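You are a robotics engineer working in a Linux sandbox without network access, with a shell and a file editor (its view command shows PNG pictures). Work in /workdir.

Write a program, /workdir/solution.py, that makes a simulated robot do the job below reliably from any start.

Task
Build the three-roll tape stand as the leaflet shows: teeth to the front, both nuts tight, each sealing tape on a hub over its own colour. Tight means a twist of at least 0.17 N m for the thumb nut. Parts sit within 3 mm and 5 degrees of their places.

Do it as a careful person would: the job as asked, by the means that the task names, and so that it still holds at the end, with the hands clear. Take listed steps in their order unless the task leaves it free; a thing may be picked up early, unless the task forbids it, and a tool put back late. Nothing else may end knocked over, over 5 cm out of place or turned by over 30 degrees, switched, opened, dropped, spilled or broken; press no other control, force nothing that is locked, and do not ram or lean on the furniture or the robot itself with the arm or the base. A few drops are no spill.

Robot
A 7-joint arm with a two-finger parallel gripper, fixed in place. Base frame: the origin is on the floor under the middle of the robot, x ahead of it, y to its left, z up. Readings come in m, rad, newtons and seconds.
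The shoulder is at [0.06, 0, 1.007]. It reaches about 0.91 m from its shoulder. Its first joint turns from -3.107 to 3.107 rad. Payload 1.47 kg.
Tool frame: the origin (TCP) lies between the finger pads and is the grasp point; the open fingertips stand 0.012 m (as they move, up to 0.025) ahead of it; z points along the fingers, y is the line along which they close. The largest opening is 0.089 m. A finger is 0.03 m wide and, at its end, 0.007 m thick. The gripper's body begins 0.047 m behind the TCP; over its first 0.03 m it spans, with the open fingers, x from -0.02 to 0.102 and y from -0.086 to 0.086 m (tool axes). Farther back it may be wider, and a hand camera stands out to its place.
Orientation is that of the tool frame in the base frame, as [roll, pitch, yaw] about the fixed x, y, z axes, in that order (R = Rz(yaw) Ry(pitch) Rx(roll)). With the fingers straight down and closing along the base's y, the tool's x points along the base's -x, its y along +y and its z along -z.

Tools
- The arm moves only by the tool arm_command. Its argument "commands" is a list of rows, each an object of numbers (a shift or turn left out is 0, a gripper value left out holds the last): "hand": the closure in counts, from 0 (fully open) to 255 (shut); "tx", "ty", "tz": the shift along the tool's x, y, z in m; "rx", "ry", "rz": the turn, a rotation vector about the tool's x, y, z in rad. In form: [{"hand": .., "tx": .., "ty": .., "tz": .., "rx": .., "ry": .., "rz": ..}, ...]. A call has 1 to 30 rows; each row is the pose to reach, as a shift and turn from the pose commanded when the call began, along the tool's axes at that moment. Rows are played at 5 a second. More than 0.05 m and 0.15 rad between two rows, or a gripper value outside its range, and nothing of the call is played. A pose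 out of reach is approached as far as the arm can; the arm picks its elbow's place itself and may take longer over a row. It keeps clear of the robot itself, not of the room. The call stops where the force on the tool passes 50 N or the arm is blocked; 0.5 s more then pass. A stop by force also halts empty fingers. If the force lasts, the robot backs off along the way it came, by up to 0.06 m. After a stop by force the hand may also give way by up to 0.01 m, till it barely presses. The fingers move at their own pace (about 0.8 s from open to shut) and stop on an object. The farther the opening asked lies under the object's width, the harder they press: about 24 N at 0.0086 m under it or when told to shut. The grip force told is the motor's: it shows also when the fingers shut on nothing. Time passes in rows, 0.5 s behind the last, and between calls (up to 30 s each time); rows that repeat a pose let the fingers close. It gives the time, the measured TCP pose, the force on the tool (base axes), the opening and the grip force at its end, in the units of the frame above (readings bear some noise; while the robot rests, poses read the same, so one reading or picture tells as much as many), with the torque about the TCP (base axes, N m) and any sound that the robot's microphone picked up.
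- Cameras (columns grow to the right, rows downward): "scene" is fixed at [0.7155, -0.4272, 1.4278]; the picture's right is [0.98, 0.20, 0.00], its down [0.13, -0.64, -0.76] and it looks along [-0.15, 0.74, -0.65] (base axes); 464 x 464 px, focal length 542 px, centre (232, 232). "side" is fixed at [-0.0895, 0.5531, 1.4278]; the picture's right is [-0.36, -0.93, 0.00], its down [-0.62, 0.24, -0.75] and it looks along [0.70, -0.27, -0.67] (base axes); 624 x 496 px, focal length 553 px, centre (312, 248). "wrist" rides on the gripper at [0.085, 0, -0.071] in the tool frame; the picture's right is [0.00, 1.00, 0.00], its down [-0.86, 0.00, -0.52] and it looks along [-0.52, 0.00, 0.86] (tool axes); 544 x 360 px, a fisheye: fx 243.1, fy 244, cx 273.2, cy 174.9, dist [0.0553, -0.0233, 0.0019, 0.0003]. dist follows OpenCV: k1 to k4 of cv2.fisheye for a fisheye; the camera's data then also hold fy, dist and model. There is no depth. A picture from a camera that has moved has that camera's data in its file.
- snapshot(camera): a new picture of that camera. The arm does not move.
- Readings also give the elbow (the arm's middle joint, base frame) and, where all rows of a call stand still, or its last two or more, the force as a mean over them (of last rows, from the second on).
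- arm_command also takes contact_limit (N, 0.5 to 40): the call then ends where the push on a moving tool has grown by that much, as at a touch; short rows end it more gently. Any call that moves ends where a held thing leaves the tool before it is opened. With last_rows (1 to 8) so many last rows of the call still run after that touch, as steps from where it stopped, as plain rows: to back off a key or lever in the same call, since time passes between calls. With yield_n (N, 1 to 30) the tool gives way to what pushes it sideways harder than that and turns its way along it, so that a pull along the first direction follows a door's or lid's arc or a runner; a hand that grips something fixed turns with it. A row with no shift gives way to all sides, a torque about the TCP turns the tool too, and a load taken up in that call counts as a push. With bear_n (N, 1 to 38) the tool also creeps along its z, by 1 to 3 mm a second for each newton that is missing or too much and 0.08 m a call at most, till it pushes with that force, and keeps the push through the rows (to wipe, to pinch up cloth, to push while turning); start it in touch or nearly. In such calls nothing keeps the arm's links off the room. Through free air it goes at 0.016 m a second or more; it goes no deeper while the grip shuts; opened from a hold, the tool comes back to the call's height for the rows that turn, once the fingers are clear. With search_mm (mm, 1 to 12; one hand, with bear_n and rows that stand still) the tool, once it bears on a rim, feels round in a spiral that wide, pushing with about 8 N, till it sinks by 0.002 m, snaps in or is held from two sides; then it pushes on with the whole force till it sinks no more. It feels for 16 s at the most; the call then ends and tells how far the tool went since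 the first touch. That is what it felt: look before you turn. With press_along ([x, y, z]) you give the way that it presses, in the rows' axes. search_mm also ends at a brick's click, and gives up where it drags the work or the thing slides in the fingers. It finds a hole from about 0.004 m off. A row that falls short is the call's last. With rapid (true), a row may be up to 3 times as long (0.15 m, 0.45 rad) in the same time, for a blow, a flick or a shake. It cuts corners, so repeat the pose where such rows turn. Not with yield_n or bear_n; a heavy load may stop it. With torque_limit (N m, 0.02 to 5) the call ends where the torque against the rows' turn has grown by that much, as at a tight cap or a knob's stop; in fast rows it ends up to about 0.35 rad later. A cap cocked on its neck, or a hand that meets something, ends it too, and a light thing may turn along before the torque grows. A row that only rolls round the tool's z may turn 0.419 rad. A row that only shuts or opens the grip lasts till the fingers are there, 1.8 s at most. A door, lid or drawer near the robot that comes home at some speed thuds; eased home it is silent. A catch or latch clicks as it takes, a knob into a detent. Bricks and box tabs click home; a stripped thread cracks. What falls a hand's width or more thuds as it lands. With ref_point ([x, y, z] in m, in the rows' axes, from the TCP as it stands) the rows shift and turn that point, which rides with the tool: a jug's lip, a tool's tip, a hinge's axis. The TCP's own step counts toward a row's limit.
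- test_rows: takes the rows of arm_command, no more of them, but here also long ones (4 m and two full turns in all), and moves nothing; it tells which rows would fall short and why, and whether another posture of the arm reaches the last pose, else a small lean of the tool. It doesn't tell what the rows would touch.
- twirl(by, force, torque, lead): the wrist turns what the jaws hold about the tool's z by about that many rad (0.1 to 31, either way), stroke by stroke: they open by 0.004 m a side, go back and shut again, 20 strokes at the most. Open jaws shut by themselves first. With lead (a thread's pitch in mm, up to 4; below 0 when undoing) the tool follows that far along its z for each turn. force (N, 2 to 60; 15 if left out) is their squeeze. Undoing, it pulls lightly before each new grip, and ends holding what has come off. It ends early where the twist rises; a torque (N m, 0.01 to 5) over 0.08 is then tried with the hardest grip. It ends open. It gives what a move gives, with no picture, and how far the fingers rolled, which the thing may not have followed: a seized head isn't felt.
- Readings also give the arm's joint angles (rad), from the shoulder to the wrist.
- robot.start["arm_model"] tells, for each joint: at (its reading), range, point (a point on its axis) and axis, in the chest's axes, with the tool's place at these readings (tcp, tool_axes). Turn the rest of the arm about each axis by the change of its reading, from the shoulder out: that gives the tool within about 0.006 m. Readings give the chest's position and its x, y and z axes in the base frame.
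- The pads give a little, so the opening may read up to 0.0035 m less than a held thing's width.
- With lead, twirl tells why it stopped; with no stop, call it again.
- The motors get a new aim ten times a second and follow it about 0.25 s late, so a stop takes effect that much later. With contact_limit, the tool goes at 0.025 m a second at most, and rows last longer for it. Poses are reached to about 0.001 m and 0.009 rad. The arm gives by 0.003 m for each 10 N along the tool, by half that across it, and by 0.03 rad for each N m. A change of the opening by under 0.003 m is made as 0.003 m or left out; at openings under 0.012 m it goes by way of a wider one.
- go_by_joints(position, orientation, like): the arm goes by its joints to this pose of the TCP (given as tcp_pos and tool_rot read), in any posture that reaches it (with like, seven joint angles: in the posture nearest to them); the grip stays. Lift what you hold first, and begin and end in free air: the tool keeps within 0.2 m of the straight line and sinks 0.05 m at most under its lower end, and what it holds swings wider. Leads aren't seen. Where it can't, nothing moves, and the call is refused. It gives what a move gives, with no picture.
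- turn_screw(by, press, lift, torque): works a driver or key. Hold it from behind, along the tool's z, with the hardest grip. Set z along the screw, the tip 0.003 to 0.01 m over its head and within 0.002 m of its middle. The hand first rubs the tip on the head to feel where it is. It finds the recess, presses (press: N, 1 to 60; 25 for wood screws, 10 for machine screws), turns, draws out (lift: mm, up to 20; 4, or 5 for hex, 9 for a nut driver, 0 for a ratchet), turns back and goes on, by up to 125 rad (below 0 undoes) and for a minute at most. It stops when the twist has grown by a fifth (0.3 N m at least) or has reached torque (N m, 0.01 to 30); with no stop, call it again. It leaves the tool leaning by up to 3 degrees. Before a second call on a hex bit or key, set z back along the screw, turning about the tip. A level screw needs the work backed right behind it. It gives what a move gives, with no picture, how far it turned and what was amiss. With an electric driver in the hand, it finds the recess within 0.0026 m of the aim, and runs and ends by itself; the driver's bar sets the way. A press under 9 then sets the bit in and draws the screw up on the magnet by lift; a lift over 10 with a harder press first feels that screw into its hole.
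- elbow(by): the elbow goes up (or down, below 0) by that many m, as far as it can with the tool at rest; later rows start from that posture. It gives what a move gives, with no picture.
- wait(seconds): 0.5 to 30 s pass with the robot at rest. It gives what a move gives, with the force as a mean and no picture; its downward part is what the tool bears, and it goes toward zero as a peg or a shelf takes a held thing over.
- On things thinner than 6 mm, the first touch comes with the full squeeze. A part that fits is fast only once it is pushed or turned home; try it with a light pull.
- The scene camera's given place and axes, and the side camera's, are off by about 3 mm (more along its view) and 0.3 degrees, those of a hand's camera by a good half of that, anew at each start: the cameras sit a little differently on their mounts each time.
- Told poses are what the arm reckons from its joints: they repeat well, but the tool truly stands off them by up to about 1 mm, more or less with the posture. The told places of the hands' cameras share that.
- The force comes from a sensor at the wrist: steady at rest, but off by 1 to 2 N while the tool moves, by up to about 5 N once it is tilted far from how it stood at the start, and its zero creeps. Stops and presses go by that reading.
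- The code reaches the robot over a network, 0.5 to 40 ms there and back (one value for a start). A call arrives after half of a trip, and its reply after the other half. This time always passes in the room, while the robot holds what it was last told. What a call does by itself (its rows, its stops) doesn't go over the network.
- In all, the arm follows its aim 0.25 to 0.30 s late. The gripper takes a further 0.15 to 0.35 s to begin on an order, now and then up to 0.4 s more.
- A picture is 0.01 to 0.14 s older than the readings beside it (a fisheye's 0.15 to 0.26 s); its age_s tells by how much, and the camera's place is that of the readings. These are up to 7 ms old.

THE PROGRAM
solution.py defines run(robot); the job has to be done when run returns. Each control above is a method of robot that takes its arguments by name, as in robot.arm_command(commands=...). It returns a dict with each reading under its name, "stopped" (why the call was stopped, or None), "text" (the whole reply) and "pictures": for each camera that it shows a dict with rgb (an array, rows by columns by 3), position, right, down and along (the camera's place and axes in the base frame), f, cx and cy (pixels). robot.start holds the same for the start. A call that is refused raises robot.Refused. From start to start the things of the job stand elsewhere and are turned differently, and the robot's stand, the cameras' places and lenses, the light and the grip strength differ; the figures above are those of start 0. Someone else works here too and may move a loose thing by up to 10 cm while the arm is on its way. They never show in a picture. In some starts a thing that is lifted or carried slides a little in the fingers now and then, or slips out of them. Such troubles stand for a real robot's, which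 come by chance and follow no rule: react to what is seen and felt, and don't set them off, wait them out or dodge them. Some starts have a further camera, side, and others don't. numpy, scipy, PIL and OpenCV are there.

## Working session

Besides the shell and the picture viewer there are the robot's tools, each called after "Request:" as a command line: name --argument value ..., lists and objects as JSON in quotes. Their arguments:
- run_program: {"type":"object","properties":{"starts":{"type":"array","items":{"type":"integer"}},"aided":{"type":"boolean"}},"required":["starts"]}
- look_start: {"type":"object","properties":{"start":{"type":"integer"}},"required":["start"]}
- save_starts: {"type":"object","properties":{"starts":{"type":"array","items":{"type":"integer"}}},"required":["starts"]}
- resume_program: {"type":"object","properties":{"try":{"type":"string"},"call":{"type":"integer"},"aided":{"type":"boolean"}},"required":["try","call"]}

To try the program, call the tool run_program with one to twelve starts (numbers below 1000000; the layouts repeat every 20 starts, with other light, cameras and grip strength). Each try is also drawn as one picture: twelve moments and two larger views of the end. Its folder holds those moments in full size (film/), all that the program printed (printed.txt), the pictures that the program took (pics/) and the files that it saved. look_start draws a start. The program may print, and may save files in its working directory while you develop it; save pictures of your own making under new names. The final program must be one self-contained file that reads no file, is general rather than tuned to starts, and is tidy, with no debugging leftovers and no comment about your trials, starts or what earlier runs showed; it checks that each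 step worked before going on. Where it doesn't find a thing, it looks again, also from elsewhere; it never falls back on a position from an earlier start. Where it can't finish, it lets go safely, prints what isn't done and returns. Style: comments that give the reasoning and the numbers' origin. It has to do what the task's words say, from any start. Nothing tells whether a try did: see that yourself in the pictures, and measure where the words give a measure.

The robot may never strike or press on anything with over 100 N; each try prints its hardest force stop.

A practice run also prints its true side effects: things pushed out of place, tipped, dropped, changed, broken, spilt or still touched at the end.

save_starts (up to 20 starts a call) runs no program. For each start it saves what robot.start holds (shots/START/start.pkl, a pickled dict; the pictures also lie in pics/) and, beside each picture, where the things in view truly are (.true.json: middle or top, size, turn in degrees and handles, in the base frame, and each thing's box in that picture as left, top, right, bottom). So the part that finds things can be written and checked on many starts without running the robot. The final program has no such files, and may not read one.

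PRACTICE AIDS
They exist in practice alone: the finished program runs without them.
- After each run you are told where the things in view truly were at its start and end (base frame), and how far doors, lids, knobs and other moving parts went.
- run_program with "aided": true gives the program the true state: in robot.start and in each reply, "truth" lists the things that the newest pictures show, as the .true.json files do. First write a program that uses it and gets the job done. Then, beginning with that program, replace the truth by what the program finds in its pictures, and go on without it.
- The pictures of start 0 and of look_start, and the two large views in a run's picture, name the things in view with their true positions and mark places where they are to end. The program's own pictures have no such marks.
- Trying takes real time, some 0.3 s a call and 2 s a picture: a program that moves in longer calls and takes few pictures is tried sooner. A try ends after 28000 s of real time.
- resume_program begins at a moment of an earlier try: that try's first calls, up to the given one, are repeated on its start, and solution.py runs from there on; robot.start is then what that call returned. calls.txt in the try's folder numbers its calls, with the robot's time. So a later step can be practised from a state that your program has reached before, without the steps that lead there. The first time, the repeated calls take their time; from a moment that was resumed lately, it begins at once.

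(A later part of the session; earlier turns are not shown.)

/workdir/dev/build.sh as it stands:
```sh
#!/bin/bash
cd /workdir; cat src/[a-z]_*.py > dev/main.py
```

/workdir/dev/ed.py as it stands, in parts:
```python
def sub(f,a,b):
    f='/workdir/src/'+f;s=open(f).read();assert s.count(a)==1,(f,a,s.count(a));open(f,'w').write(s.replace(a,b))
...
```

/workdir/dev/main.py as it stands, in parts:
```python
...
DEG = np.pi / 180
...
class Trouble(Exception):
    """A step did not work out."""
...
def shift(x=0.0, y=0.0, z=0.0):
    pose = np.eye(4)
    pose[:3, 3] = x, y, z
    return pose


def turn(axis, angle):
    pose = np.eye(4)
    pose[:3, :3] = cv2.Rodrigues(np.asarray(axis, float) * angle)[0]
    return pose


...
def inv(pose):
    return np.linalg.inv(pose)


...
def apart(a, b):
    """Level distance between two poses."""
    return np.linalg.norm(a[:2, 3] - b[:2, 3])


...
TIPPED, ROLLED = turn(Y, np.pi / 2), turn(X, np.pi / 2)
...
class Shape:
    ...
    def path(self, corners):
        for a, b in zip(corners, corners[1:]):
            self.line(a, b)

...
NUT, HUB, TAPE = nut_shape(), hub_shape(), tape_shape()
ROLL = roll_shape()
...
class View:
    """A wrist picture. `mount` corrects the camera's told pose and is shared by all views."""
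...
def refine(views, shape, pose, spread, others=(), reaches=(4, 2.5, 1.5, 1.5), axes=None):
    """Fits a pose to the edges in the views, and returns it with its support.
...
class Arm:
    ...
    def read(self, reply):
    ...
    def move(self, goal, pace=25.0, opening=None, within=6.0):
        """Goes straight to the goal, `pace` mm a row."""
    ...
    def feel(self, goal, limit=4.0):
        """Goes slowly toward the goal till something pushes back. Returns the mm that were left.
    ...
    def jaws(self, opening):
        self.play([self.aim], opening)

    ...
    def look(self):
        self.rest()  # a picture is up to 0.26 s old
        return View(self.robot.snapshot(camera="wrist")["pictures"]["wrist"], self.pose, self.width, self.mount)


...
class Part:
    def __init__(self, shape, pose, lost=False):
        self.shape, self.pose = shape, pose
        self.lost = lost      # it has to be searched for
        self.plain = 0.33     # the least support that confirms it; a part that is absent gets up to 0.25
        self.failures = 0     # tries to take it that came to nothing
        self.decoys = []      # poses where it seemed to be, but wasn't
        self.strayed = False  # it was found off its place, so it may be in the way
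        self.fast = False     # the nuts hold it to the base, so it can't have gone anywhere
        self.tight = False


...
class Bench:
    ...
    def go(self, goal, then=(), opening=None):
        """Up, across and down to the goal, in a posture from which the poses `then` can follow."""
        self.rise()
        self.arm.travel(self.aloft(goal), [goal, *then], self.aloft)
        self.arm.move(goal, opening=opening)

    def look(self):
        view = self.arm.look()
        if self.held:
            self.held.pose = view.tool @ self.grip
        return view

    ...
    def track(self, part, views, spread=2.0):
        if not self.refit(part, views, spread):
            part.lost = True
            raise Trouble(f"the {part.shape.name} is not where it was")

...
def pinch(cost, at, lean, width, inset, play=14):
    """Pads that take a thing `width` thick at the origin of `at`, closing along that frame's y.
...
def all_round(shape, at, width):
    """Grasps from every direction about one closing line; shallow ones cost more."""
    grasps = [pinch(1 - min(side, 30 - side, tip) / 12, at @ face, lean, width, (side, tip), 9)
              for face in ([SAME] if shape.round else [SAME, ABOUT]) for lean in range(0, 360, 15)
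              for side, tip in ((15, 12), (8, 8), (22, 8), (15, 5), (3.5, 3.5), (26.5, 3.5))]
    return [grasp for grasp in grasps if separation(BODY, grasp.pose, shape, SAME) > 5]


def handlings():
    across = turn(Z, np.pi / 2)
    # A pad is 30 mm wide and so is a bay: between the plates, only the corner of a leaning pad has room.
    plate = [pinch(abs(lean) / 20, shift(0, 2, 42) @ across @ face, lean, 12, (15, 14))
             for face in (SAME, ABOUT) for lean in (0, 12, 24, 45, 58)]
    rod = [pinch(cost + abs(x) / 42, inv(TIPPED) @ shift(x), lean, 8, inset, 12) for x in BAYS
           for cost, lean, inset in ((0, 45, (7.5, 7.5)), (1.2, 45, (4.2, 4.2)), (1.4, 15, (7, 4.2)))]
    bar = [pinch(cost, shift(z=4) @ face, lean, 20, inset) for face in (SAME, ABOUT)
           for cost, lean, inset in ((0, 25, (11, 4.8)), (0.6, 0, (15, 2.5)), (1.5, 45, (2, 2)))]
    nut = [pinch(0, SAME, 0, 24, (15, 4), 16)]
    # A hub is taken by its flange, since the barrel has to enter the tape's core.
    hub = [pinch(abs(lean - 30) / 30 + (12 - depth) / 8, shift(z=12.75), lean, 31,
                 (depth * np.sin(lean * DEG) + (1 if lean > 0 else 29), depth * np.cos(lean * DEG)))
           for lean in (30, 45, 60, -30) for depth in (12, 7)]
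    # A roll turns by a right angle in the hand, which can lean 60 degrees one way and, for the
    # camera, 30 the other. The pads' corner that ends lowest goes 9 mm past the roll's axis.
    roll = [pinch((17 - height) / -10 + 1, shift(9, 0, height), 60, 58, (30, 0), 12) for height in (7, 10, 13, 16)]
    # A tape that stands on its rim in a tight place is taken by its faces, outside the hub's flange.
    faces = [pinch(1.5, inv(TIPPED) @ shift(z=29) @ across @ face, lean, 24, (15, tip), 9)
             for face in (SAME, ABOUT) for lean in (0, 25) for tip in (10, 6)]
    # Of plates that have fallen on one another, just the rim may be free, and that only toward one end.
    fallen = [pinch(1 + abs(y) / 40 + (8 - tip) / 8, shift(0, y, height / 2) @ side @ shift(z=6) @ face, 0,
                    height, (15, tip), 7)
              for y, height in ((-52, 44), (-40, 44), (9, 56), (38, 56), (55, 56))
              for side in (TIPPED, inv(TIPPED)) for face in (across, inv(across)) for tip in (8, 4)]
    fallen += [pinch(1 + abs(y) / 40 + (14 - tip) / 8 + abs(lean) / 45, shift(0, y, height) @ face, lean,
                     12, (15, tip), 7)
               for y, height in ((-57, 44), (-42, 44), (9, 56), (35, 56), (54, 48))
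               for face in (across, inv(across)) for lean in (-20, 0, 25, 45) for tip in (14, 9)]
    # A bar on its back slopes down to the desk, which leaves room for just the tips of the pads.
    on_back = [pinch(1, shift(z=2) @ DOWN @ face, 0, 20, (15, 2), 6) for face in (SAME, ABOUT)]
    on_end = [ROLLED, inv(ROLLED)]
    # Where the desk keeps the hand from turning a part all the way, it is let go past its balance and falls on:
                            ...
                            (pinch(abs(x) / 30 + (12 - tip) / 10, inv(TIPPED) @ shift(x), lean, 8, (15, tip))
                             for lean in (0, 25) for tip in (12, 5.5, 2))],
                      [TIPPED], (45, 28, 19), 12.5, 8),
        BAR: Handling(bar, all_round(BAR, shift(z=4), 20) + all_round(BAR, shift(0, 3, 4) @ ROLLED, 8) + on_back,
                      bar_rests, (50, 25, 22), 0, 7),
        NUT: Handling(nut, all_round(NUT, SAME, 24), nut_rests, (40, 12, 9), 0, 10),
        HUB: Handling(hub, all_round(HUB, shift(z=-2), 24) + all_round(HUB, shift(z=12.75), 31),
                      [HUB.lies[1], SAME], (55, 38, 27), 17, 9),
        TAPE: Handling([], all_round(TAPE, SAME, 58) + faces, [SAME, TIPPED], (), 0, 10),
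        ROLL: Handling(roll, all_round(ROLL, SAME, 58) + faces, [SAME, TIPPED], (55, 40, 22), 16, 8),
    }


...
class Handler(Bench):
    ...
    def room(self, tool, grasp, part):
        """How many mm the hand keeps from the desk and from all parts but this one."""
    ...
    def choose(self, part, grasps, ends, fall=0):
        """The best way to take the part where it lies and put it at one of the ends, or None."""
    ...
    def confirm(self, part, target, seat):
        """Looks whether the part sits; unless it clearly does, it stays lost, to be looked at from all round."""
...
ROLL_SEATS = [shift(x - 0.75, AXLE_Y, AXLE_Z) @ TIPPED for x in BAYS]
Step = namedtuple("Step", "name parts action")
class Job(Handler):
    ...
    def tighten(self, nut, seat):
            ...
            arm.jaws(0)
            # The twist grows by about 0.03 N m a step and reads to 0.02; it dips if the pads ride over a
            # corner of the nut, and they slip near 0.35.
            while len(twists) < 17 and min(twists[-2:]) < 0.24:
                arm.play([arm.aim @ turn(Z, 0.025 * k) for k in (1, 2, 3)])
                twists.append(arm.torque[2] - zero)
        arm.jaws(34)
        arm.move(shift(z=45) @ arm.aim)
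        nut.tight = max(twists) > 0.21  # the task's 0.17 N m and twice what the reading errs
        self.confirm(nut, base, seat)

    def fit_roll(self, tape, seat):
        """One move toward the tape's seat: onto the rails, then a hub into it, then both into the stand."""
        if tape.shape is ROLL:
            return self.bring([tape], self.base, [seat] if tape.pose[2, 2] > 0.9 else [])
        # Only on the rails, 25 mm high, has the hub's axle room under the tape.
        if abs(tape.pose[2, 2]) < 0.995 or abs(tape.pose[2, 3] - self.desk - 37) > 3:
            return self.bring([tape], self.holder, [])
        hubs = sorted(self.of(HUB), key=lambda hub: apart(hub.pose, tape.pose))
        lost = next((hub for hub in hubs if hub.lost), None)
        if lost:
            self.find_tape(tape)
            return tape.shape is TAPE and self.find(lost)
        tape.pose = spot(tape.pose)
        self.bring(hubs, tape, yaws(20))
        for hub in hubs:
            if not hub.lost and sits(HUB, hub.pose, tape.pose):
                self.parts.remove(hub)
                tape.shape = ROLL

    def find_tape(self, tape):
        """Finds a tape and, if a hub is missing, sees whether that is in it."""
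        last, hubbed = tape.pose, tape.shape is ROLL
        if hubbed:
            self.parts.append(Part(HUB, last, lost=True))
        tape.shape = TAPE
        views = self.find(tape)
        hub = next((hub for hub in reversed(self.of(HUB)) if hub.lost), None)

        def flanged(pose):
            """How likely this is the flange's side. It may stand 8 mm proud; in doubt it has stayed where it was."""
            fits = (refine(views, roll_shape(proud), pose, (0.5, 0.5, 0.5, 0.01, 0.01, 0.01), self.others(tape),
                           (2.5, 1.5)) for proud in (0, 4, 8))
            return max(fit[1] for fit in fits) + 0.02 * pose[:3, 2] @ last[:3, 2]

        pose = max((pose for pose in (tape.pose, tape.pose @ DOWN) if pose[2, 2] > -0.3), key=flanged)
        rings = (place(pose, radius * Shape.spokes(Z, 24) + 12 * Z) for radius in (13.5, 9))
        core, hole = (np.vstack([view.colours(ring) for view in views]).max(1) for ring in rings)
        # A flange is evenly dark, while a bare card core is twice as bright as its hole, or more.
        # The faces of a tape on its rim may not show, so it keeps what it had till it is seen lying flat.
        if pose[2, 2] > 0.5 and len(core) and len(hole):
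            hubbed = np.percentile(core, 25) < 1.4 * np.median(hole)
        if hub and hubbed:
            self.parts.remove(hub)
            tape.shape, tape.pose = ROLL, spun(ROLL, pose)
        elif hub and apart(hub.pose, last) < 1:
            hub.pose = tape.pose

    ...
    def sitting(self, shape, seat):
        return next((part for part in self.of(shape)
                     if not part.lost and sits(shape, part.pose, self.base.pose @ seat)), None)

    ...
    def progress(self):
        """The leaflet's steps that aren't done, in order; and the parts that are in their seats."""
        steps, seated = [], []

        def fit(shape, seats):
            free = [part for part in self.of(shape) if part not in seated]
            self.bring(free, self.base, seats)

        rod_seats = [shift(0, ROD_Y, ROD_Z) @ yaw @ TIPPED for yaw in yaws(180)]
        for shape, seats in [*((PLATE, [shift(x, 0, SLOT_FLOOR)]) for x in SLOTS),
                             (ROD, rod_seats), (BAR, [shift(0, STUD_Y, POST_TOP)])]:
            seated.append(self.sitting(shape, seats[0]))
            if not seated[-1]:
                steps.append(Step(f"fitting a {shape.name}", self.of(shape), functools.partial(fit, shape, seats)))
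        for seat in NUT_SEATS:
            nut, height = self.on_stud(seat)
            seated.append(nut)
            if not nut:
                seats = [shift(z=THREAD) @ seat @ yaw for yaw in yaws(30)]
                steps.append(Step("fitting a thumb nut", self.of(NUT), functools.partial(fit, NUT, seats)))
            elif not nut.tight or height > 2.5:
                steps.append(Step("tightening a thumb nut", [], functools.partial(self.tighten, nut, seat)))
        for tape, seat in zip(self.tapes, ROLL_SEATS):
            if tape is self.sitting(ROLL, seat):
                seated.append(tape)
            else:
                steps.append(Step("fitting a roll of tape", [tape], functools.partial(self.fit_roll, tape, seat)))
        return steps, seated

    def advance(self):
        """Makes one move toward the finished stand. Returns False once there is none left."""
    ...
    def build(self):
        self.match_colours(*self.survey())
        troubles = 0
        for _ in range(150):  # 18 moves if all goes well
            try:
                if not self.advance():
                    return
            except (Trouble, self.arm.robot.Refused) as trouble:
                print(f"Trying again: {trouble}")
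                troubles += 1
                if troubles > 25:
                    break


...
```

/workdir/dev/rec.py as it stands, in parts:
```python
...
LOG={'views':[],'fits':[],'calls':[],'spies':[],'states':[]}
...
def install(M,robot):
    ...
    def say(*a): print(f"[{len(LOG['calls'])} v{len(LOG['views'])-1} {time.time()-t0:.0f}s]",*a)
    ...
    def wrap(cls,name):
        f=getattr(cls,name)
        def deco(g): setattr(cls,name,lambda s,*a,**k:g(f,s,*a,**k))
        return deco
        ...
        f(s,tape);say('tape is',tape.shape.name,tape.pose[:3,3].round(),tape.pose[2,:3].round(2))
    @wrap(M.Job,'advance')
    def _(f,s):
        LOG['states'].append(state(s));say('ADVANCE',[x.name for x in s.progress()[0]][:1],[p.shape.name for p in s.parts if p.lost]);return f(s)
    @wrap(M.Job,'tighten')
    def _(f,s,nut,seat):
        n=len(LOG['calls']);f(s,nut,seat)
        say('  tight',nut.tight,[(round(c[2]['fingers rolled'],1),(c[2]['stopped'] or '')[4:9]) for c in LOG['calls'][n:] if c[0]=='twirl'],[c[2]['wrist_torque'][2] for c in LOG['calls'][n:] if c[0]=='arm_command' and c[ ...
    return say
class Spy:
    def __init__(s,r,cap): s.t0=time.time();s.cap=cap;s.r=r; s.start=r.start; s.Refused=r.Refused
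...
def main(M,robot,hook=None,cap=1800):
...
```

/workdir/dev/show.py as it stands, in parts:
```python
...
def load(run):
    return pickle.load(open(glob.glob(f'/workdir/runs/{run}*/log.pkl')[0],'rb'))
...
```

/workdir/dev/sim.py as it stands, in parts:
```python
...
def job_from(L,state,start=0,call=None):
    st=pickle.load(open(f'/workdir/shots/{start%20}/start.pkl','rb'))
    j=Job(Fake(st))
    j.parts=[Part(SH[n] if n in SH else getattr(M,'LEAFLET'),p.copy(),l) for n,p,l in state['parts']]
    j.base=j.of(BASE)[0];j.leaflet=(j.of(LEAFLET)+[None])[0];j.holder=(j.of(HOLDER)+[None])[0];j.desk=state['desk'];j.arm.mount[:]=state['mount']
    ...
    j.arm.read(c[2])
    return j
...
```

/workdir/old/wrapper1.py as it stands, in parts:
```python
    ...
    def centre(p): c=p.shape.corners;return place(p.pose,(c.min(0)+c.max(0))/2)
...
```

```bash
cd /workdir/dev && export OMP_NUM_THREADS=1 && cat sim.py && cat > t61.py <<'EOF'
"""How well do the final views tell a tape's place along its axle?"""
from sim import *
import sys,glob,pickle
import main as M
np.set_printoptions(precision=1,suppress=True,linewidth=200)
E=[]
for pat in sys.argv[1:]:
  for f in sorted(glob.glob(f'/workdir/runs/{pat}*/log.pkl')):
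    L=pickle.load(open(f,'rb'))
    snaps=[c for c in L['calls'] if c[0]=='snapshot']
    T=snaps[-2][2].get('truth')
    if not T or not L.get('states'): continue
    st=L['states'][-1]
    SH={x.name:x for x in vars(M).values() if isinstance(x,M.Shape)}
    parts=[(SH[a],p) for a,p,l in st['parts'] if not l]
    if sum(s is M.ROLL for s,p in parts)<3: continue
    base=[p for s,p in parts if s is M.BASE][0]
    V=[M.View(d['picture'],d['tool'],d['width'],st['mount']) for d in L['views'][-3:]]
    B=[t for t in T if t['name']=='tape stand base'][0]
    y=np.radians(B['turn'] if 'turn' in B else B['yaw']);R=np.array([[np.cos(y),np.sin(y),0],[-np.sin(y),np.cos(y),0],[0,0,1]]);o=np.array([*B['centre'][:2],.730])
    loc=lambda p:R@(np.array(p)-o)*1000
    tp=sorted(loc(t['centre'])[0] for t in T if t['name']=='sealing tape')
    pl=sorted(loc(t['centre'])[0] for t in T if t['name']=='cheek plate')
    if len(tp)<3 or len(pl)<4: continue
    true=np.array(tp)-M.BAYS-np.mean(np.array(pl)-M.SLOTS)*.5
    got=[];sup=[]
    for x in M.BAYS:
        seat=base@M.shift(x,M.AXLE_Y,M.AXLE_Z)@M.TIPPED
        others=[(s,p) for s,p in parts if not(s is M.ROLL and M.apart(p,seat)<8)]
        fits=[M.refine(V,M.TAPE,seat@M.shift(z=d),(1,1,2,.02,.02,0),others,(2.5,1.5,1.5),axes=seat) for d in(-2.5,0,2.5)]
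        p,q=max(fits,key=lambda f:f[1]);got.append((M.inv(seat)@p)[2,3]);sup.append(q)
    print(f.split('/')[3],true,np.array(got),np.array(got)-true,np.round(sup,2).tolist(),flush=True);E+=list(zip(true,got))
E=np.array(E);d=E[:,1]-E[:,0];print(len(d),d.mean(),d.std(),abs(d).max())
EOF
python t61.py 030 032 044 045 046
```

```text
"""Rebuilds a Job from a logged state, without a robot."""
from show import *
import main as M
class Fake:
    class Refused(Exception): pass
    def __init__(s,start): s.start=start
def job_from(L,state,start=0,call=None):
    st=pickle.load(open(f'/workdir/shots/{start%20}/start.pkl','rb'))
    j=Job(Fake(st))
    j.parts=[Part(SH[n] if n in SH else getattr(M,'LEAFLET'),p.copy(),l) for n,p,l in state['parts']]
    j.base=j.of(BASE)[0];j.leaflet=(j.of(LEAFLET)+[None])[0];j.holder=(j.of(HOLDER)+[None])[0];j.desk=state['desk'];j.arm.mount[:]=state['mount']
    c=[c for c in L['calls'][:call or state['call']] if 'tcp_pos' in c[2]][-1]
    j.arm.read(c[2])
    return j
def spy_case(L,k,start=0):
    c=L['spies'][k];j=job_from(L,c,start);part=j.parts[c['index']] if c['index'] is not None else Part(SH[c['shape']],c['pose'])
    part.pose=c['pose'];V=[getview(L,i,j.arm.mount) for i in c['views']]
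    return j,part,V,c
030_start60 [-0.7  0.2 -0.2] [ 1.1  0.1 -1.6] [ 1.8 -0.1 -1.5] [0.54, 0.49, 0.5]
030_start61 [-1.6  0.8  0.2] [-1.4  1.6  0.6] [0.2 0.8 0.4] [0.59, 0.67, 0.55]
030_start62 [-1.8  0.9  0. ] [-0.7  0.4 -1.4] [ 1.1 -0.5 -1.4] [0.54, 0.63, 0.58]
030_start63 [-1.4  1.3  1. ] [-1.2  3.1  0.4] [ 0.2  1.9 -0.7] [0.64, 0.6, 0.53]
030_start64 [-1.5  0.5 -1.3] [-0.9 -0.1 -1.1] [ 0.5 -0.6  0.2] [0.53, 0.71, 0.58]
030_start65 [-0.2  1.7  1.4] [2.1 0.7 0.3] [ 2.4 -1.  -1.1] [0.5, 0.58, 0.54]
030_start66 [ 0.3  0.8 -1.4] [-0.1 -0.1 -1.5] [-0.3 -0.8 -0.1] [0.5, 0.59, 0.61]
030_start67 [ 0.2 -0.  -0.9] [ 0.2 -0.  -3.3] [-0.  -0.  -2.4] [0.63, 0.57, 0.52]
030_start68 [ 0.2  0.4 -0.3] [0.5 0.6 0. ] [0.4 0.2 0.3] [0.64, 0.6, 0.51]
030_start69 [-1.4 -0.  -0.4] [-1.2 -1.6  0.1] [ 0.1 -1.6  0.5] [0.62, 0.65, 0.55]
030_start71 [-2.5  0.3 -1.1] [-2.6 -1.1 -1.6] [-0.1 -1.4 -0.5] [0.51, 0.62, 0.56]
032_start72 [-1.5  1.1  1.8] [-1.1  0.5 -0.8] [ 0.4 -0.5 -2.6] [0.61, 0.57, 0.47]
032_start73 [-0.4  0.5  0.1] [2.4 1.6 1.5] [2.8 1.  1.4] [0.54, 0.61, 0.56]
032_start74 [-0.2 -2.2  0.4] [ 0.2 -2.4 -0.3] [ 0.3 -0.2 -0.7] [0.53, 0.62, 0.63]
032_start75 [-1.6 -1.1  1.2] [-0.2 -1.1  0.5] [ 1.4 -0.1 -0.7] [0.57, 0.6, 0.65]
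032_start76 [-0.6  0.1 -0.7] [ 1.9  0.2 -1.3] [ 2.5  0.2 -0.6] [0.53, 0.55, 0.54]
032_start77 [-1.6 -0.3 -0.3] [-1.4  0.4  0.2] [0.2 0.7 0.5] [0.48, 0.59, 0.53]
032_start78 [0.4 1.3 0.5] [ 1.8  1.7 -0.4] [ 1.4  0.4 -0.9] [0.55, 0.63, 0.61]
032_start79 [-0.5 -0.5  0. ] [-0.2 -0.2 -0.7] [ 0.3  0.3 -0.7] [0.52, 0.55, 0.49]
032_start80 [-0.9 -0.4 -2.1] [ 0.3  0.5 -2.4] [ 1.2  0.9 -0.3] [0.59, 0.63, 0.51]
032_start81 [-0.4 -0.7 -0.5] [-0.4  0.3 -0.3] [0.  1.  0.3] [0.59, 0.69, 0.47]
032_start82 [ 0.8  1.3 -0.3] [ 1.   1.1 -2.8] [ 0.2 -0.2 -2.5] [0.55, 0.53, 0.56]
032_start83 [-0.2  0.2 -0. ] [-0.4 -2.7 -0.3] [-0.2 -3.  -0.3] [0.59, 0.54, 0.53]
044_start206 [-1.8  0.2 -2.1] [-2.3 -0.8 -1.6] [-0.4 -1.   0.5] [0.49, 0.63, 0.59]
044_start210 [-1.1 -0.5  0.2] [-0.4 -1.1 -0.4] [ 0.7 -0.7 -0.6] [0.51, 0.61, 0.59]
044_start212 [-2.4 -0.4  0.3] [-2.3 -0.8 -2.1] [ 0.1 -0.4 -2.4] [0.63, 0.61, 0.51]
044_start214 [-1.1  0.7  0.9] [-0.1  0.6 -0.3] [ 1.  -0.1 -1.2] [0.54, 0.6, 0.64]
044_start216 [-0.8 -0.  -0. ] [0.9 0.6 0. ] [1.7 0.6 0. ] [0.55, 0.6, 0.57]
044_start217 [-2.   0.9  0.1] [-2.2  0.5 -0.2] [-0.2 -0.3 -0.3] [0.51, 0.68, 0.58]
045_start221 [ 0.7  0.3 -0.3] [ 0.3  0.5 -0.3] [-0.4  0.2  0. ] [0.52, 0.67, 0.41]
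045_start224 [ 1.   0.1 -0.2] [ 1.6 -0.4 -0.7] [ 0.6 -0.5 -0.6] [0.52, 0.65, 0.53]
045_start228 [ 0.4 -2.  -1.8] [ 0.7 -1.7 -3.3] [ 0.3  0.3 -1.5] [0.63, 0.63, 0.5]
045_start229 [ 0.2 -3.3 -0.1] [ 0.3 -2.3 -1.6] [ 0.1  1.1 -1.4] [0.52, 0.62, 0.6]
045_start235 [ 0.7 -0.1 -1.6] [ 2.4 -0.3 -1.7] [ 1.7 -0.2 -0.1] [0.56, 0.63, 0.55]
045_start237 [ 0.3  0.2 -0.6] [ 2.6  0.4 -1. ] [ 2.3  0.2 -0.4] [0.54, 0.6, 0.61]
045_start239 [ 1.  -1.7  1. ] [ 1.4 -1.3  0.8] [ 0.4  0.4 -0.3] [0.55, 0.6, 0.44]
046_start231 [-1.3  0.1  0.1] [-0.3 -0.6 -0.8] [ 1.  -0.6 -0.9] [0.49, 0.61, 0.53]
046_start238 [-0.6  0.3 -0.5] [-0.3  0.6 -0.5] [0.3 0.4 0.1] [0.47, 0.65, 0.69]
046_start243 [0.1 0.6 0.1] [-0.6  2.1 -1. ] [-0.7  1.5 -1.1] [0.7, 0.5, 0.54]
046_start244 [-3.2 -0.6 -0.8] [-2.4 -1.8 -1.1] [ 0.8 -1.3 -0.3] [0.58, 0.66, 0.58]
046_start245 [-0.3 -0.2 -0.6] [-0.1 -0.6 -0.7] [ 0.2 -0.4 -0.1] [0.51, 0.66, 0.57]
046_start248 [-0.9  1.4  1. ] [-0.   0.8 -0.2] [ 0.9 -0.5 -1.1] [0.58, 0.63, 0.54]
046_start256 [ 0.   0.  -0.6] [ 2.5  0.2 -1.1] [ 2.5  0.1 -0.5] [0.55, 0.58, 0.58]
046_start259 [-2.3  1.3  0.5] [-1.1  0.9  1.5] [ 1.2 -0.4  1.1] [0.61, 0.62, 0.52]
132 0.01797793537973166 1.015022082206921 2.9576066160176944
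```

```bash
cd /workdir && cp dev/main.py old/v4.py && cp -r src old/src_v4 && cd dev && cat > e1.py <<'EOF'
from ed import *
sub('../src/f_grasps.py','''def handlings():
    across = turn(Z, np.pi / 2)
''','''# A tape that stands on its rim in a tight place is taken by its faces, outside the hub's flange.
FACES = [pinch(1.5, inv(TIPPED) @ shift(z=29) @ turn(Z, yaw * DEG), lean, 24, (15, tip), 9)
         for yaw in (90, -90) for lean in (0, 25) for tip in (10, 6)]


def handlings():
    across = turn(Z, np.pi / 2)
''')
sub('../src/f_grasps.py','''    # A tape that stands on its rim in a tight place is taken by its faces, outside the hub's flange.
    faces = [pinch(1.5, inv(TIPPED) @ shift(z=29) @ across @ face, lean, 24, (15, tip), 9)
             for face in (SAME, ABOUT) for lean in (0, 25) for tip in (10, 6)]
''','')
sub('../src/f_grasps.py','all_round(TAPE, SAME, 58) + faces','all_round(TAPE, SAME, 58) + FACES')
sub('../src/f_grasps.py','all_round(ROLL, SAME, 58) + faces','all_round(ROLL, SAME, 58) + FACES')
sub('../src/e_job.py','''        self.tight = False
''','''        self.finished = False  # a nut has been tightened, a roll centred
''')
sub('../src/g_job.py','nut.tight = max(twists) > 0.21  # the task','nut.finished = max(twists) > 0.21  # the task')
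sub('../src/g_job.py','elif not nut.tight or','elif not nut.finished or')
sub('../src/g_job.py','''        """One move toward the tape's seat: onto the rails, then a hub into it, then both into the stand."""
''','''        """One move toward the tape's seat: onto the rails, then a hub into it, then both into the stand."""
        tape.finished = False
''')
sub('../src/g_job.py','''    def find_tape(self, tape):
''','''    def centre(self, tape, seat):
        """A roll has 4.5 mm of play along its axle and may land anywhere in it; a nip of its faces centres it."""
        arm, base = self.arm, self.base
        way = self.choose(tape, FACES, [base.pose @ seat])
        if not way:
            raise Trouble("the hand has no room over the roll")
        grasp = seat @ way.grasp.pose
        self.go(shift(z=30) @ base.pose @ grasp, [base.pose @ grasp], 34)
        self.track(base, [self.look()])
        tape.lost = True
        if arm.feel(base.pose @ grasp) > 3:
            raise Trouble("the fingers met something at the roll")
        arm.jaws(0)
        tape.finished = 19 < arm.width < 26  # the tape's 24 mm, less what the pads give
        arm.jaws(34)
        arm.move(shift(z=45) @ arm.aim)
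        self.confirm(tape, base, seat)

    def find_tape(self, tape):
''')
sub('../src/g_job.py','''                steps.append(Step("fitting a roll of tape", [tape], functools.partial(self.fit_roll, tape, seat)))
''','''                steps.append(Step("fitting a roll of tape", [tape], functools.partial(self.fit_roll, tape, seat)))
        steps += [Step("centring a roll", [], functools.partial(self.centre, tape, seat))
                  for tape, seat in zip(self.tapes, ROLL_SEATS) if not tape.finished]
''')
sub('../src/g_job.py','# 18 moves if all goes well','# 21 moves if all goes well')
sub('rec.py',"say('  tight',nut.tight,","say('  tight',nut.finished,")
EOF
cat ed.py; python e1.py; cd .. && sed -n 3,14p src/e_job.py; grep -n "tight" src/*.py
```

```text
def sub(f,a,b):
    f='/workdir/src/'+f;s=open(f).read();assert s.count(a)==1,(f,a,s.count(a));open(f,'w').write(s.replace(a,b))
def between(f,a,z,b):
    """replace from the start of a up to (not including) z"""
    f='/workdir/src/'+f;s=open(f).read();assert s.count(a)==1,(f,a,s.count(a));i=s.index(a);j=s.index(z,i+len(a)) if z else len(s);open(f,'w').write(s[:i]+b+s[j:])
# ---------------------------------------------------------------- knowing where things are

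class Part:
    def __init__(self, shape, pose, lost=False):
        self.shape, self.pose = shape, pose
        self.lost = lost      # it has to be searched for
        self.plain = 0.33     # the least support that confirms it; a part that is absent gets up to 0.25
        self.failures = 0     # tries to take it that came to nothing
        self.decoys = []      # poses where it seemed to be, but wasn't
        self.strayed = False  # it was found off its place, so it may be in the way
        self.fast = False     # the nuts hold it to the base, so it can't have gone anywhere
        self.finished = False  # a nut has been tightened, a roll centred
src/e_job.py:14:        self.finished = False  # a nut has been tightened, a roll centred
src/f_grasps.py:32:# A tape that stands on its rim in a tight place is taken by its faces, outside the hub's flange.
src/g_job.py:25:        """Those of the part's poses where the hand has room for this grasp, each with a cost for how tight it is."""
src/g_job.py:406:    def tighten(self, nut, seat):
src/g_job.py:557:                steps.append(Step("tightening a thumb nut", [], functools.partial(self.tighten, nut, seat)))Traceback (most recent call last):
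  File "/workdir/dev/e1.py", line 54, in <module>
    sub('rec.py',"say('  tight',nut.tight,","say('  tight',nut.finished,")
    ~~~^^^^^^^^^^^^^^^^^^^^^^^^^^^^^^^^^^^^^^^^^^^^^^^^^^^^^^^^^^^^^^^^^^^
  File "/workdir/dev/ed.py", line 2, in sub
    f='/workdir/src/'+f;s=open(f).read();assert s.count(a)==1,(f,a,s.count(a));open(f,'w').write(s.replace(a,b))
                          ~~~~^^^
FileNotFoundError: [Errno 2] No such file or directory: '/workdir/src/rec.py'
```

```bash
cd /workdir && sed -i 's/self.finished = False  # a nut has been/self.done = False     # a nut has been/' src/e_job.py && sed -i 's/nut\.finished/nut.done/g; s/tape\.finished/tape.done/g' src/g_job.py && sed -i "s/say('  tight',nut.tight,/say('  tight',nut.done,/" dev/rec.py && python - <<'EOF'
s=open('/workdir/dev/rec.py').read()
s=s.replace("""    return say
class Spy""","""    @wrap(M.Job,'centre')
    def _(f,s,tape,seat):
        n=len(LOG['calls']);f(s,tape,seat)
        say('  centred',tape.done,[(round(c[2]['width']*1000,1),c[2]['ft_force']) for c in LOG['calls'][n:] if c[0]=='arm_command' and c[1]['commands'][-1].get('hand')==255])
    return say
class Spy""")
open('/workdir/dev/rec.py','w').write(s)
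EOF
sh dev/build.sh; grep -n "finished\|\.done" src/*.py; awk 'length>120' dev/main.py; python -m pyflakes dev/main.py 2>&1 | head; cat > solution.py <<'EOF'
import sys; sys.path.insert(0,'/workdir/dev')
import rec,main,drops
def run(robot): rec.main(main,robot,None,cap=2400)
EOF
cd dev; export OMP_NUM_THREADS=1; cat > t62.py <<'EOF'
from sim import *
import time,glob
for f in ['032_start72','032_start75','032_start76','032_start80','030_start63','030_start65','044_start210','044_start217']:
    L=load(f);st=L['states'][-1];j=job_from(L,st,int(f.split('start')[1]))
    out=[]
    for seat in M.ROLL_SEATS:
        t=j.sitting(M.ROLL,seat);t0=time.time();w=j.choose(t,M.FACES,[j.base.pose@seat])
        out.append(w and (next(i for i,g in enumerate(M.FACES) if g is w.grasp),round(j.room(w.end@w.grasp.pose,w.grasp,t),1),round(time.time()-t0,1)))
    print(f,out)
EOF
python t62.py
```

```text
src/e_job.py:14:        self.done = False     # a nut has been tightened, a roll centred
src/e_job.py:77:        """The pose straight above, 25 mm clear of everything and of the finished stand's 90 mm.
src/g_job.py:447:        nut.done = max(twists) > 0.21  # the task's 0.17 N m and twice what the reading errs
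src/g_job.py:452:        tape.done = False
src/g_job.py:483:        tape.done = 19 < arm.width < 26  # the tape's 24 mm, less what the pads give
src/g_job.py:556:            elif not nut.done or height > 2.5:
src/g_job.py:564:                  for tape, seat in zip(self.tapes, ROLL_SEATS) if not tape.done]
src/g_job.py:568:        """Makes one move toward the finished stand. Returns False once there is none left."""
python3.13: No module named pyflakes
032_start72 [(5, np.float64(6.5), 0.3), (5, np.float64(6.5), 0.3), (5, np.float64(6.5), 0.3)]
032_start75 [(5, np.float64(6.5), 0.7), (5, np.float64(6.5), 0.7), (5, np.float64(6.5), 0.7)]
032_start76 [(1, np.float64(6.5), 0.3), (1, np.float64(6.5), 0.3), (1, np.float64(6.5), 0.3)]
032_start80 [(5, np.float64(6.5), 0.7), (5, np.float64(6.5), 0.7), (5, np.float64(6.5), 0.8)]
030_start63 [(1, np.float64(6.5), 0.3), (1, np.float64(6.5), 0.3), (1, np.float64(6.5), 0.3)]
030_start65 [(1, np.float64(6.5), 0.3), (1, np.float64(6.5), 0.3), (1, np.float64(6.5), 0.3)]
044_start210 [(1, np.float64(6.5), 0.3), (1, np.float64(6.5), 0.3), (1, np.float64(6.5), 0.3)]
044_start217 [(1, np.float64(6.5), 0.3), (1, np.float64(6.5), 0.3), (1, np.float64(6.5), 0.3)]
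```

Request:
run_program --starts '[244,229,262,273,276,267]' --aided true

```text
start 244: the program ran to its end; ended at 1263 s after 717 calls; force stops 0; side effects: none; picture: runs/047_start244/film.png
truly, at the start (base frame, m): tape stand base middle [0.554, 0.472, 0.769], turned -123.0 degrees; cheek plate middle [0.335, 0.681, 0.764], turned -37.0 degrees; cheek plate middle [0.363, 0.659, 0.764], turned -37.0 degrees; cheek plate middle [0.392, 0.638, 0.764], turned 143.0 degrees; cheek plate middle [0.421, 0.616, 0.764], turned -37.0 degrees; sealing tape middle [0.722, 0.182, 0.767], turned -42.0 degrees; roll hub middle [0.606, 0.165, 0.756], turned -42.0 degrees; sealing tape middle [0.782, 0.249, 0.767], turned -42.0 degrees; roll hub middle [0.667, 0.232, 0.756], turned -42.0 degrees; sealing tape middle [0.661, 0.115, 0.767], turned -42.0 degrees; roll hub middle [0.727, 0.299, 0.756], turned -42.0 degrees; guide rod middle [0.294, 0.532, 0.75], turned -50.0 degrees; tear bar middle [0.256, 0.501, 0.754], turned -50.0 degrees; thumb nut middle [0.404, 0.376, 0.737], turned 77.0 degrees; thumb nut middle [0.616, 0.35, 0.737], turned -32.0 degrees; bar holder middle [0.273, 0.515, 0.74], turned -50.0 degrees
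truly, at the end (base frame, m): tape stand base middle [0.519, 0.398, 0.769], turned -108.0 degrees; cheek plate middle [0.538, 0.458, 0.772], turned -108.0 degrees; cheek plate middle [0.526, 0.418, 0.772], turned -108.0 degrees; cheek plate middle [0.513, 0.378, 0.772], turned -108.0 degrees; cheek plate middle [0.5, 0.338, 0.772], turned -108.0 degrees; sealing tape middle [0.555, 0.431, 0.789], turned -18.0 degrees; roll hub middle [0.529, 0.352, 0.79], turned -18.0 degrees; sealing tape middle [0.542, 0.392, 0.789], turned 162.0 degrees; roll hub middle [0.555, 0.43, 0.79], turned 163.0 degrees; sealing tape middle [0.529, 0.352, 0.789], turned 162.0 degrees; roll hub middle [0.542, 0.391, 0.79], turned -18.0 degrees; guide rod middle [0.498, 0.405, 0.782], turned 72.0 degrees; tear bar middle [0.471, 0.414, 0.796], turned -108.0 degrees; thumb nut middle [0.498, 0.497, 0.803], turned -55.0 degrees; thumb nut middle [0.444, 0.33, 0.803], turned -135.0 degrees; roll holder middle [0.701, 0.201, 0.742], turned -42.0 degrees
The tape stand is built.

start 229: the program ran to its end; ended at 1229 s after 698 calls; force stops 0; side effects: none; picture: runs/047_start229/film.png
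truly, at the start (base frame, m): tape stand base middle [0.541, 0.394, 0.769], turned -114.0 degrees; cheek plate middle [0.354, 0.641, 0.764], turned -38.0 degrees; cheek plate middle [0.382, 0.618, 0.764], turned -38.0 degrees; cheek plate middle [0.41, 0.596, 0.764], turned 142.0 degrees; cheek plate middle [0.439, 0.574, 0.764], turned -38.0 degrees; sealing tape middle [0.727, 0.206, 0.767], turned -45.0 degrees; roll hub middle [0.611, 0.195, 0.756], turned -45.0 degrees; sealing tape middle [0.791, 0.27, 0.767], turned -45.0 degrees; roll hub middle [0.675, 0.259, 0.756], turned -45.0 degrees; sealing tape middle [0.663, 0.143, 0.767], turned -45.0 degrees; roll hub middle [0.738, 0.322, 0.756], turned -45.0 degrees; guide rod middle [0.236, 0.498, 0.75], turned -39.0 degrees; tear bar middle [0.205, 0.459, 0.754], turned -39.0 degrees; thumb nut middle [0.394, 0.279, 0.737], turned 119.0 degrees; thumb nut middle [0.46, 0.249, 0.737], turned -39.0 degrees; bar holder middle [0.219, 0.476, 0.74], turned -39.0 degrees
truly, at the end (base frame, m): tape stand base middle [0.541, 0.393, 0.769], turned -114.0 degrees; cheek plate middle [0.567, 0.451, 0.772], turned -114.0 degrees; cheek plate middle [0.551, 0.413, 0.772], turned -114.0 degrees; cheek plate middle [0.533, 0.374, 0.772], turned -114.0 degrees; cheek plate middle [0.516, 0.336, 0.772], turned -114.0 degrees; sealing tape middle [0.581, 0.423, 0.789], turned -24.0 degrees; roll hub middle [0.546, 0.346, 0.79], turned -25.0 degrees; sealing tape middle [0.564, 0.384, 0.789], turned 156.0 degrees; roll hub middle [0.581, 0.422, 0.79], turned 157.0 degrees; sealing tape middle [0.546, 0.347, 0.789], turned 156.0 degrees; roll hub middle [0.563, 0.383, 0.79], turned 156.0 degrees; guide rod middle [0.521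, 0.403, 0.782], turned -114.0 degrees; tear bar middle [0.496, 0.415, 0.796], turned -114.0 degrees; thumb nut middle [0.532, 0.494, 0.803], turned -43.0 degrees; thumb nut middle [0.46, 0.334, 0.803], turned 39.0 degrees; tape stand leaflet middle [0.753, 0.552, 0.863], turned -48.0 degrees
The tape stand is built.

start 262: the program ran to its end; ended at 1290 s after 758 calls; force stops 0; side effects: none; picture: runs/047_start262/film.png
truly, at the start (base frame, m): tape stand base middle [0.578, 0.342, 0.769], turned -42.0 degrees; cheek plate middle [0.369, 0.579, 0.764], turned -49.0 degrees; cheek plate middle [0.393, 0.552, 0.764], turned -49.0 degrees; cheek plate middle [0.416, 0.524, 0.764], turned 131.0 degrees; cheek plate middle [0.44, 0.497, 0.764], turned -49.0 degrees; sealing tape middle [0.727, 0.146, 0.767], turned -38.0 degrees; roll hub middle [0.614, 0.12, 0.756], turned -38.0 degrees; sealing tape middle [0.782, 0.217, 0.767], turned -38.0 degrees; roll hub middle [0.669, 0.191, 0.756], turned -38.0 degrees; sealing tape middle [0.672, 0.074, 0.767], turned -38.0 degrees; roll hub middle [0.724, 0.262, 0.756], turned -38.0 degrees; guide rod middle [0.319, 0.384, 0.75], turned -47.0 degrees; tear bar middle [0.282, 0.35, 0.754], turned -47.0 degrees; thumb nut middle [0.513, 0.25, 0.737], turned 52.0 degrees; thumb nut middle [0.468, 0.227, 0.737], turned -58.0 degrees; bar holder middle [0.299, 0.365, 0.74], turned -47.0 degrees
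truly, at the end (base frame, m): tape stand base middle [0.554, 0.381, 0.769], turned -50.0 degrees; cheek plate middle [0.513, 0.429, 0.772], turned -50.0 degrees; cheek plate middle [0.541, 0.397, 0.772], turned -50.0 degrees; cheek plate middle [0.568, 0.364, 0.772], turned -50.0 degrees; cheek plate middle [0.594, 0.332, 0.772], turned -50.0 degrees; sealing tape middle [0.545, 0.429, 0.789], turned 39.0 degrees; roll hub middle [0.599, 0.364, 0.79], turned 39.0 degrees; sealing tape middle [0.572, 0.398, 0.789], turned -140.0 degrees; roll hub middle [0.546, 0.428, 0.79], turned -140.0 degrees; sealing tape middle [0.598, 0.365, 0.789], turned -141.0 degrees; roll hub middle [0.573, 0.396, 0.79], turned -140.0 degrees; guide rod middle [0.536, 0.367, 0.782], turned 130.0 degrees; tear bar middle [0.515, 0.348, 0.796], turned -51.0 degrees; thumb nut middle [0.459, 0.416, 0.803], turned -138.0 degrees; thumb nut middle [0.571, 0.281, 0.803], turned 70.0 degrees; tape stand leaflet middle [0.688, 0.586, 0.863], turned -38.0 degrees
The tape stand is built.

start 273: the program ran to its end; ended at 1415 s after 812 calls; force stops 0; side effects: none; picture: runs/047_start273/film.png
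truly, at the start (base frame, m): tape stand base middle [0.543, 0.347, 0.769], turned 44.0 degrees; cheek plate middle [0.307, 0.552, 0.764], turned -20.0 degrees; cheek plate middle [0.341, 0.54, 0.764], turned -20.0 degrees; cheek plate middle [0.374, 0.528, 0.764], turned 160.0 degrees; cheek plate middle [0.408, 0.516, 0.764], turned -20.0 degrees; sealing tape middle [0.686, 0.097, 0.767], turned -48.0 degrees; roll hub middle [0.569, 0.091, 0.756], turned -48.0 degrees; sealing tape middle [0.752, 0.157, 0.767], turned -48.0 degrees; roll hub middle [0.636, 0.151, 0.756], turned -48.0 degrees; sealing tape middle [0.619, 0.036, 0.767], turned -48.0 degrees; roll hub middle [0.702, 0.212, 0.756], turned -48.0 degrees; guide rod middle [0.226, 0.454, 0.75], turned -42.0 degrees; tear bar middle [0.193, 0.417, 0.754], turned -42.0 degrees; thumb nut middle [0.349, 0.35, 0.737], turned 171.0 degrees; thumb nut middle [0.436, 0.247, 0.737], turned 105.0 degrees; roll holder middle [0.667, 0.117, 0.742], turned -48.0 degrees
truly, at the end (base frame, m): tape stand base middle [0.536, 0.306, 0.769], turned 110.0 degrees; cheek plate middle [0.558, 0.247, 0.772], turned 110.0 degrees; cheek plate middle [0.543, 0.286, 0.772], turned 110.0 degrees; cheek plate middle [0.529, 0.326, 0.772], turned 110.0 degrees; cheek plate middle [0.515, 0.365, 0.772], turned 110.0 degrees; sealing tape middle [0.529, 0.257, 0.789], turned 20.0 degrees; roll hub middle [0.5, 0.337, 0.79], turned -160.0 degrees; sealing tape middle [0.514, 0.297, 0.789], turned -160.0 degrees; roll hub middle [0.529, 0.258, 0.79], turned -159.0 degrees; sealing tape middle [0.5, 0.337, 0.789], turned 20.0 degrees; roll hub middle [0.513, 0.298, 0.79], turned -160.0 degrees; guide rod middle [0.557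, 0.314, 0.782], turned -70.0 degrees; tear bar middle [0.583, 0.323, 0.796], turned 110.0 degrees; thumb nut middle [0.554, 0.406, 0.803], turned 127.0 degrees; thumb nut middle [0.613, 0.24, 0.803], turned 112.0 degrees; roll holder middle [0.667, 0.117, 0.742], turned -48.0 degrees
The tape stand is built.

start 276: the program ran to its end; ended at 1245 s after 699 calls; force stops 0; side effects: none; picture: runs/047_start276/film.png
truly, at the start (base frame, m): tape stand base middle [0.431, 0.325, 0.769], turned -39.0 degrees; cheek plate middle [0.305, 0.564, 0.764], turned -45.0 degrees; cheek plate middle [0.33, 0.539, 0.764], turned -45.0 degrees; cheek plate middle [0.356, 0.513, 0.764], turned 135.0 degrees; cheek plate middle [0.381, 0.488, 0.764], turned -45.0 degrees; sealing tape middle [0.626, 0.089, 0.767], turned -43.0 degrees; roll hub middle [0.511, 0.073, 0.756], turned -43.0 degrees; sealing tape middle [0.687, 0.155, 0.767], turned -43.0 degrees; roll hub middle [0.572, 0.139, 0.756], turned -43.0 degrees; sealing tape middle [0.565, 0.022, 0.767], turned -43.0 degrees; roll hub middle [0.633, 0.205, 0.756], turned -43.0 degrees; guide rod middle [0.204, 0.437, 0.75], turned -51.0 degrees; tear bar middle [0.166, 0.406, 0.754], turned -51.0 degrees; thumb nut middle [0.29, 0.244, 0.737], turned -136.0 degrees; thumb nut middle [0.41, 0.13, 0.737], turned 34.0 degrees; bar holder middle [0.183, 0.42, 0.74], turned -51.0 degrees
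truly, at the end (base frame, m): tape stand base middle [0.43, 0.325, 0.769], turned -39.0 degrees; cheek plate middle [0.382, 0.365, 0.772], turned -39.0 degrees; cheek plate middle [0.414, 0.338, 0.772], turned -40.0 degrees; cheek plate middle [0.447, 0.312, 0.772], turned -40.0 degrees; cheek plate middle [0.479, 0.285, 0.772], turned -39.0 degrees; sealing tape middle [0.414, 0.37, 0.789], turned 50.0 degrees; roll hub middle [0.478, 0.317, 0.79], turned -130.0 degrees; sealing tape middle [0.446, 0.343, 0.789], turned -130.0 degrees; roll hub middle [0.414, 0.37, 0.79], turned 50.0 degrees; sealing tape middle [0.479, 0.317, 0.789], turned 50.0 degrees; roll hub middle [0.446, 0.343, 0.79], turned 50.0 degrees; guide rod middle [0.417, 0.308, 0.782], turned -39.0 degrees; tear bar middle [0.399, 0.286, 0.796], turned -40.0 degrees; thumb nut middle [0.33, 0.342, 0.803], turned -168.0 degrees; thumb nut middle [0.466, 0.23, 0.803], turned 98.0 degrees; tape stand leaflet middle [0.682, 0.385, 0.863], turned -47.0 degrees
The tape stand is built.

start 267: the program ran to its end; ended at 1250 s after 711 calls; force stops 0; side effects: none; picture: runs/047_start267/film.png
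truly, at the start (base frame, m): tape stand base middle [0.562, 0.301, 0.769], turned 132.0 degrees; cheek plate middle [0.362, 0.558, 0.764], turned -56.0 degrees; cheek plate middle [0.382, 0.528, 0.764], turned -56.0 degrees; cheek plate middle [0.403, 0.498, 0.764], turned 124.0 degrees; cheek plate middle [0.423, 0.469, 0.764], turned -56.0 degrees; sealing tape middle [0.7, 0.08, 0.767], turned -45.0 degrees; roll hub middle [0.584, 0.069, 0.756], turned -45.0 degrees; sealing tape middle [0.764, 0.143, 0.767], turned -45.0 degrees; roll hub middle [0.648, 0.132, 0.756], turned -45.0 degrees; sealing tape middle [0.636, 0.016, 0.767], turned -45.0 degrees; roll hub middle [0.711, 0.196, 0.756], turned -45.0 degrees; guide rod middle [0.296, 0.398, 0.75], turned -46.0 degrees; tear bar middle [0.261, 0.364, 0.754], turned -46.0 degrees; thumb nut middle [0.462, 0.218, 0.737], turned -163.0 degrees; thumb nut middle [0.409, 0.166, 0.737], turned -14.0 degrees; bar holder middle [0.276, 0.379, 0.74], turned -46.0 degrees
truly, at the end (base frame, m): tape stand base middle [0.562, 0.301, 0.769], turned 132.0 degrees; cheek plate middle [0.605, 0.254, 0.772], turned 132.0 degrees; cheek plate middle [0.576, 0.285, 0.772], turned 132.0 degrees; cheek plate middle [0.547, 0.317, 0.772], turned 132.0 degrees; cheek plate middle [0.52, 0.348, 0.772], turned 132.0 degrees; sealing tape middle [0.573, 0.254, 0.789], turned -139.0 degrees; roll hub middle [0.516, 0.317, 0.79], turned -139.0 degrees; sealing tape middle [0.544, 0.286, 0.789], turned 42.0 degrees; roll hub middle [0.573, 0.254, 0.79], turned -137.0 degrees; sealing tape middle [0.516, 0.317, 0.789], turned 42.0 degrees; roll hub middle [0.544, 0.286, 0.79], turned 43.0 degrees; guide rod middle [0.578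, 0.316, 0.782], turned 132.0 degrees; tear bar middle [0.599, 0.335, 0.796], turned 132.0 degrees; thumb nut middle [0.658, 0.269, 0.803], turned 119.0 degrees; thumb nut middle [0.54, 0.4, 0.803], turned -123.0 degrees; tape stand leaflet middle [0.676, 0.507, 0.863], turned -44.0 degrees
The tape stand is built.
```

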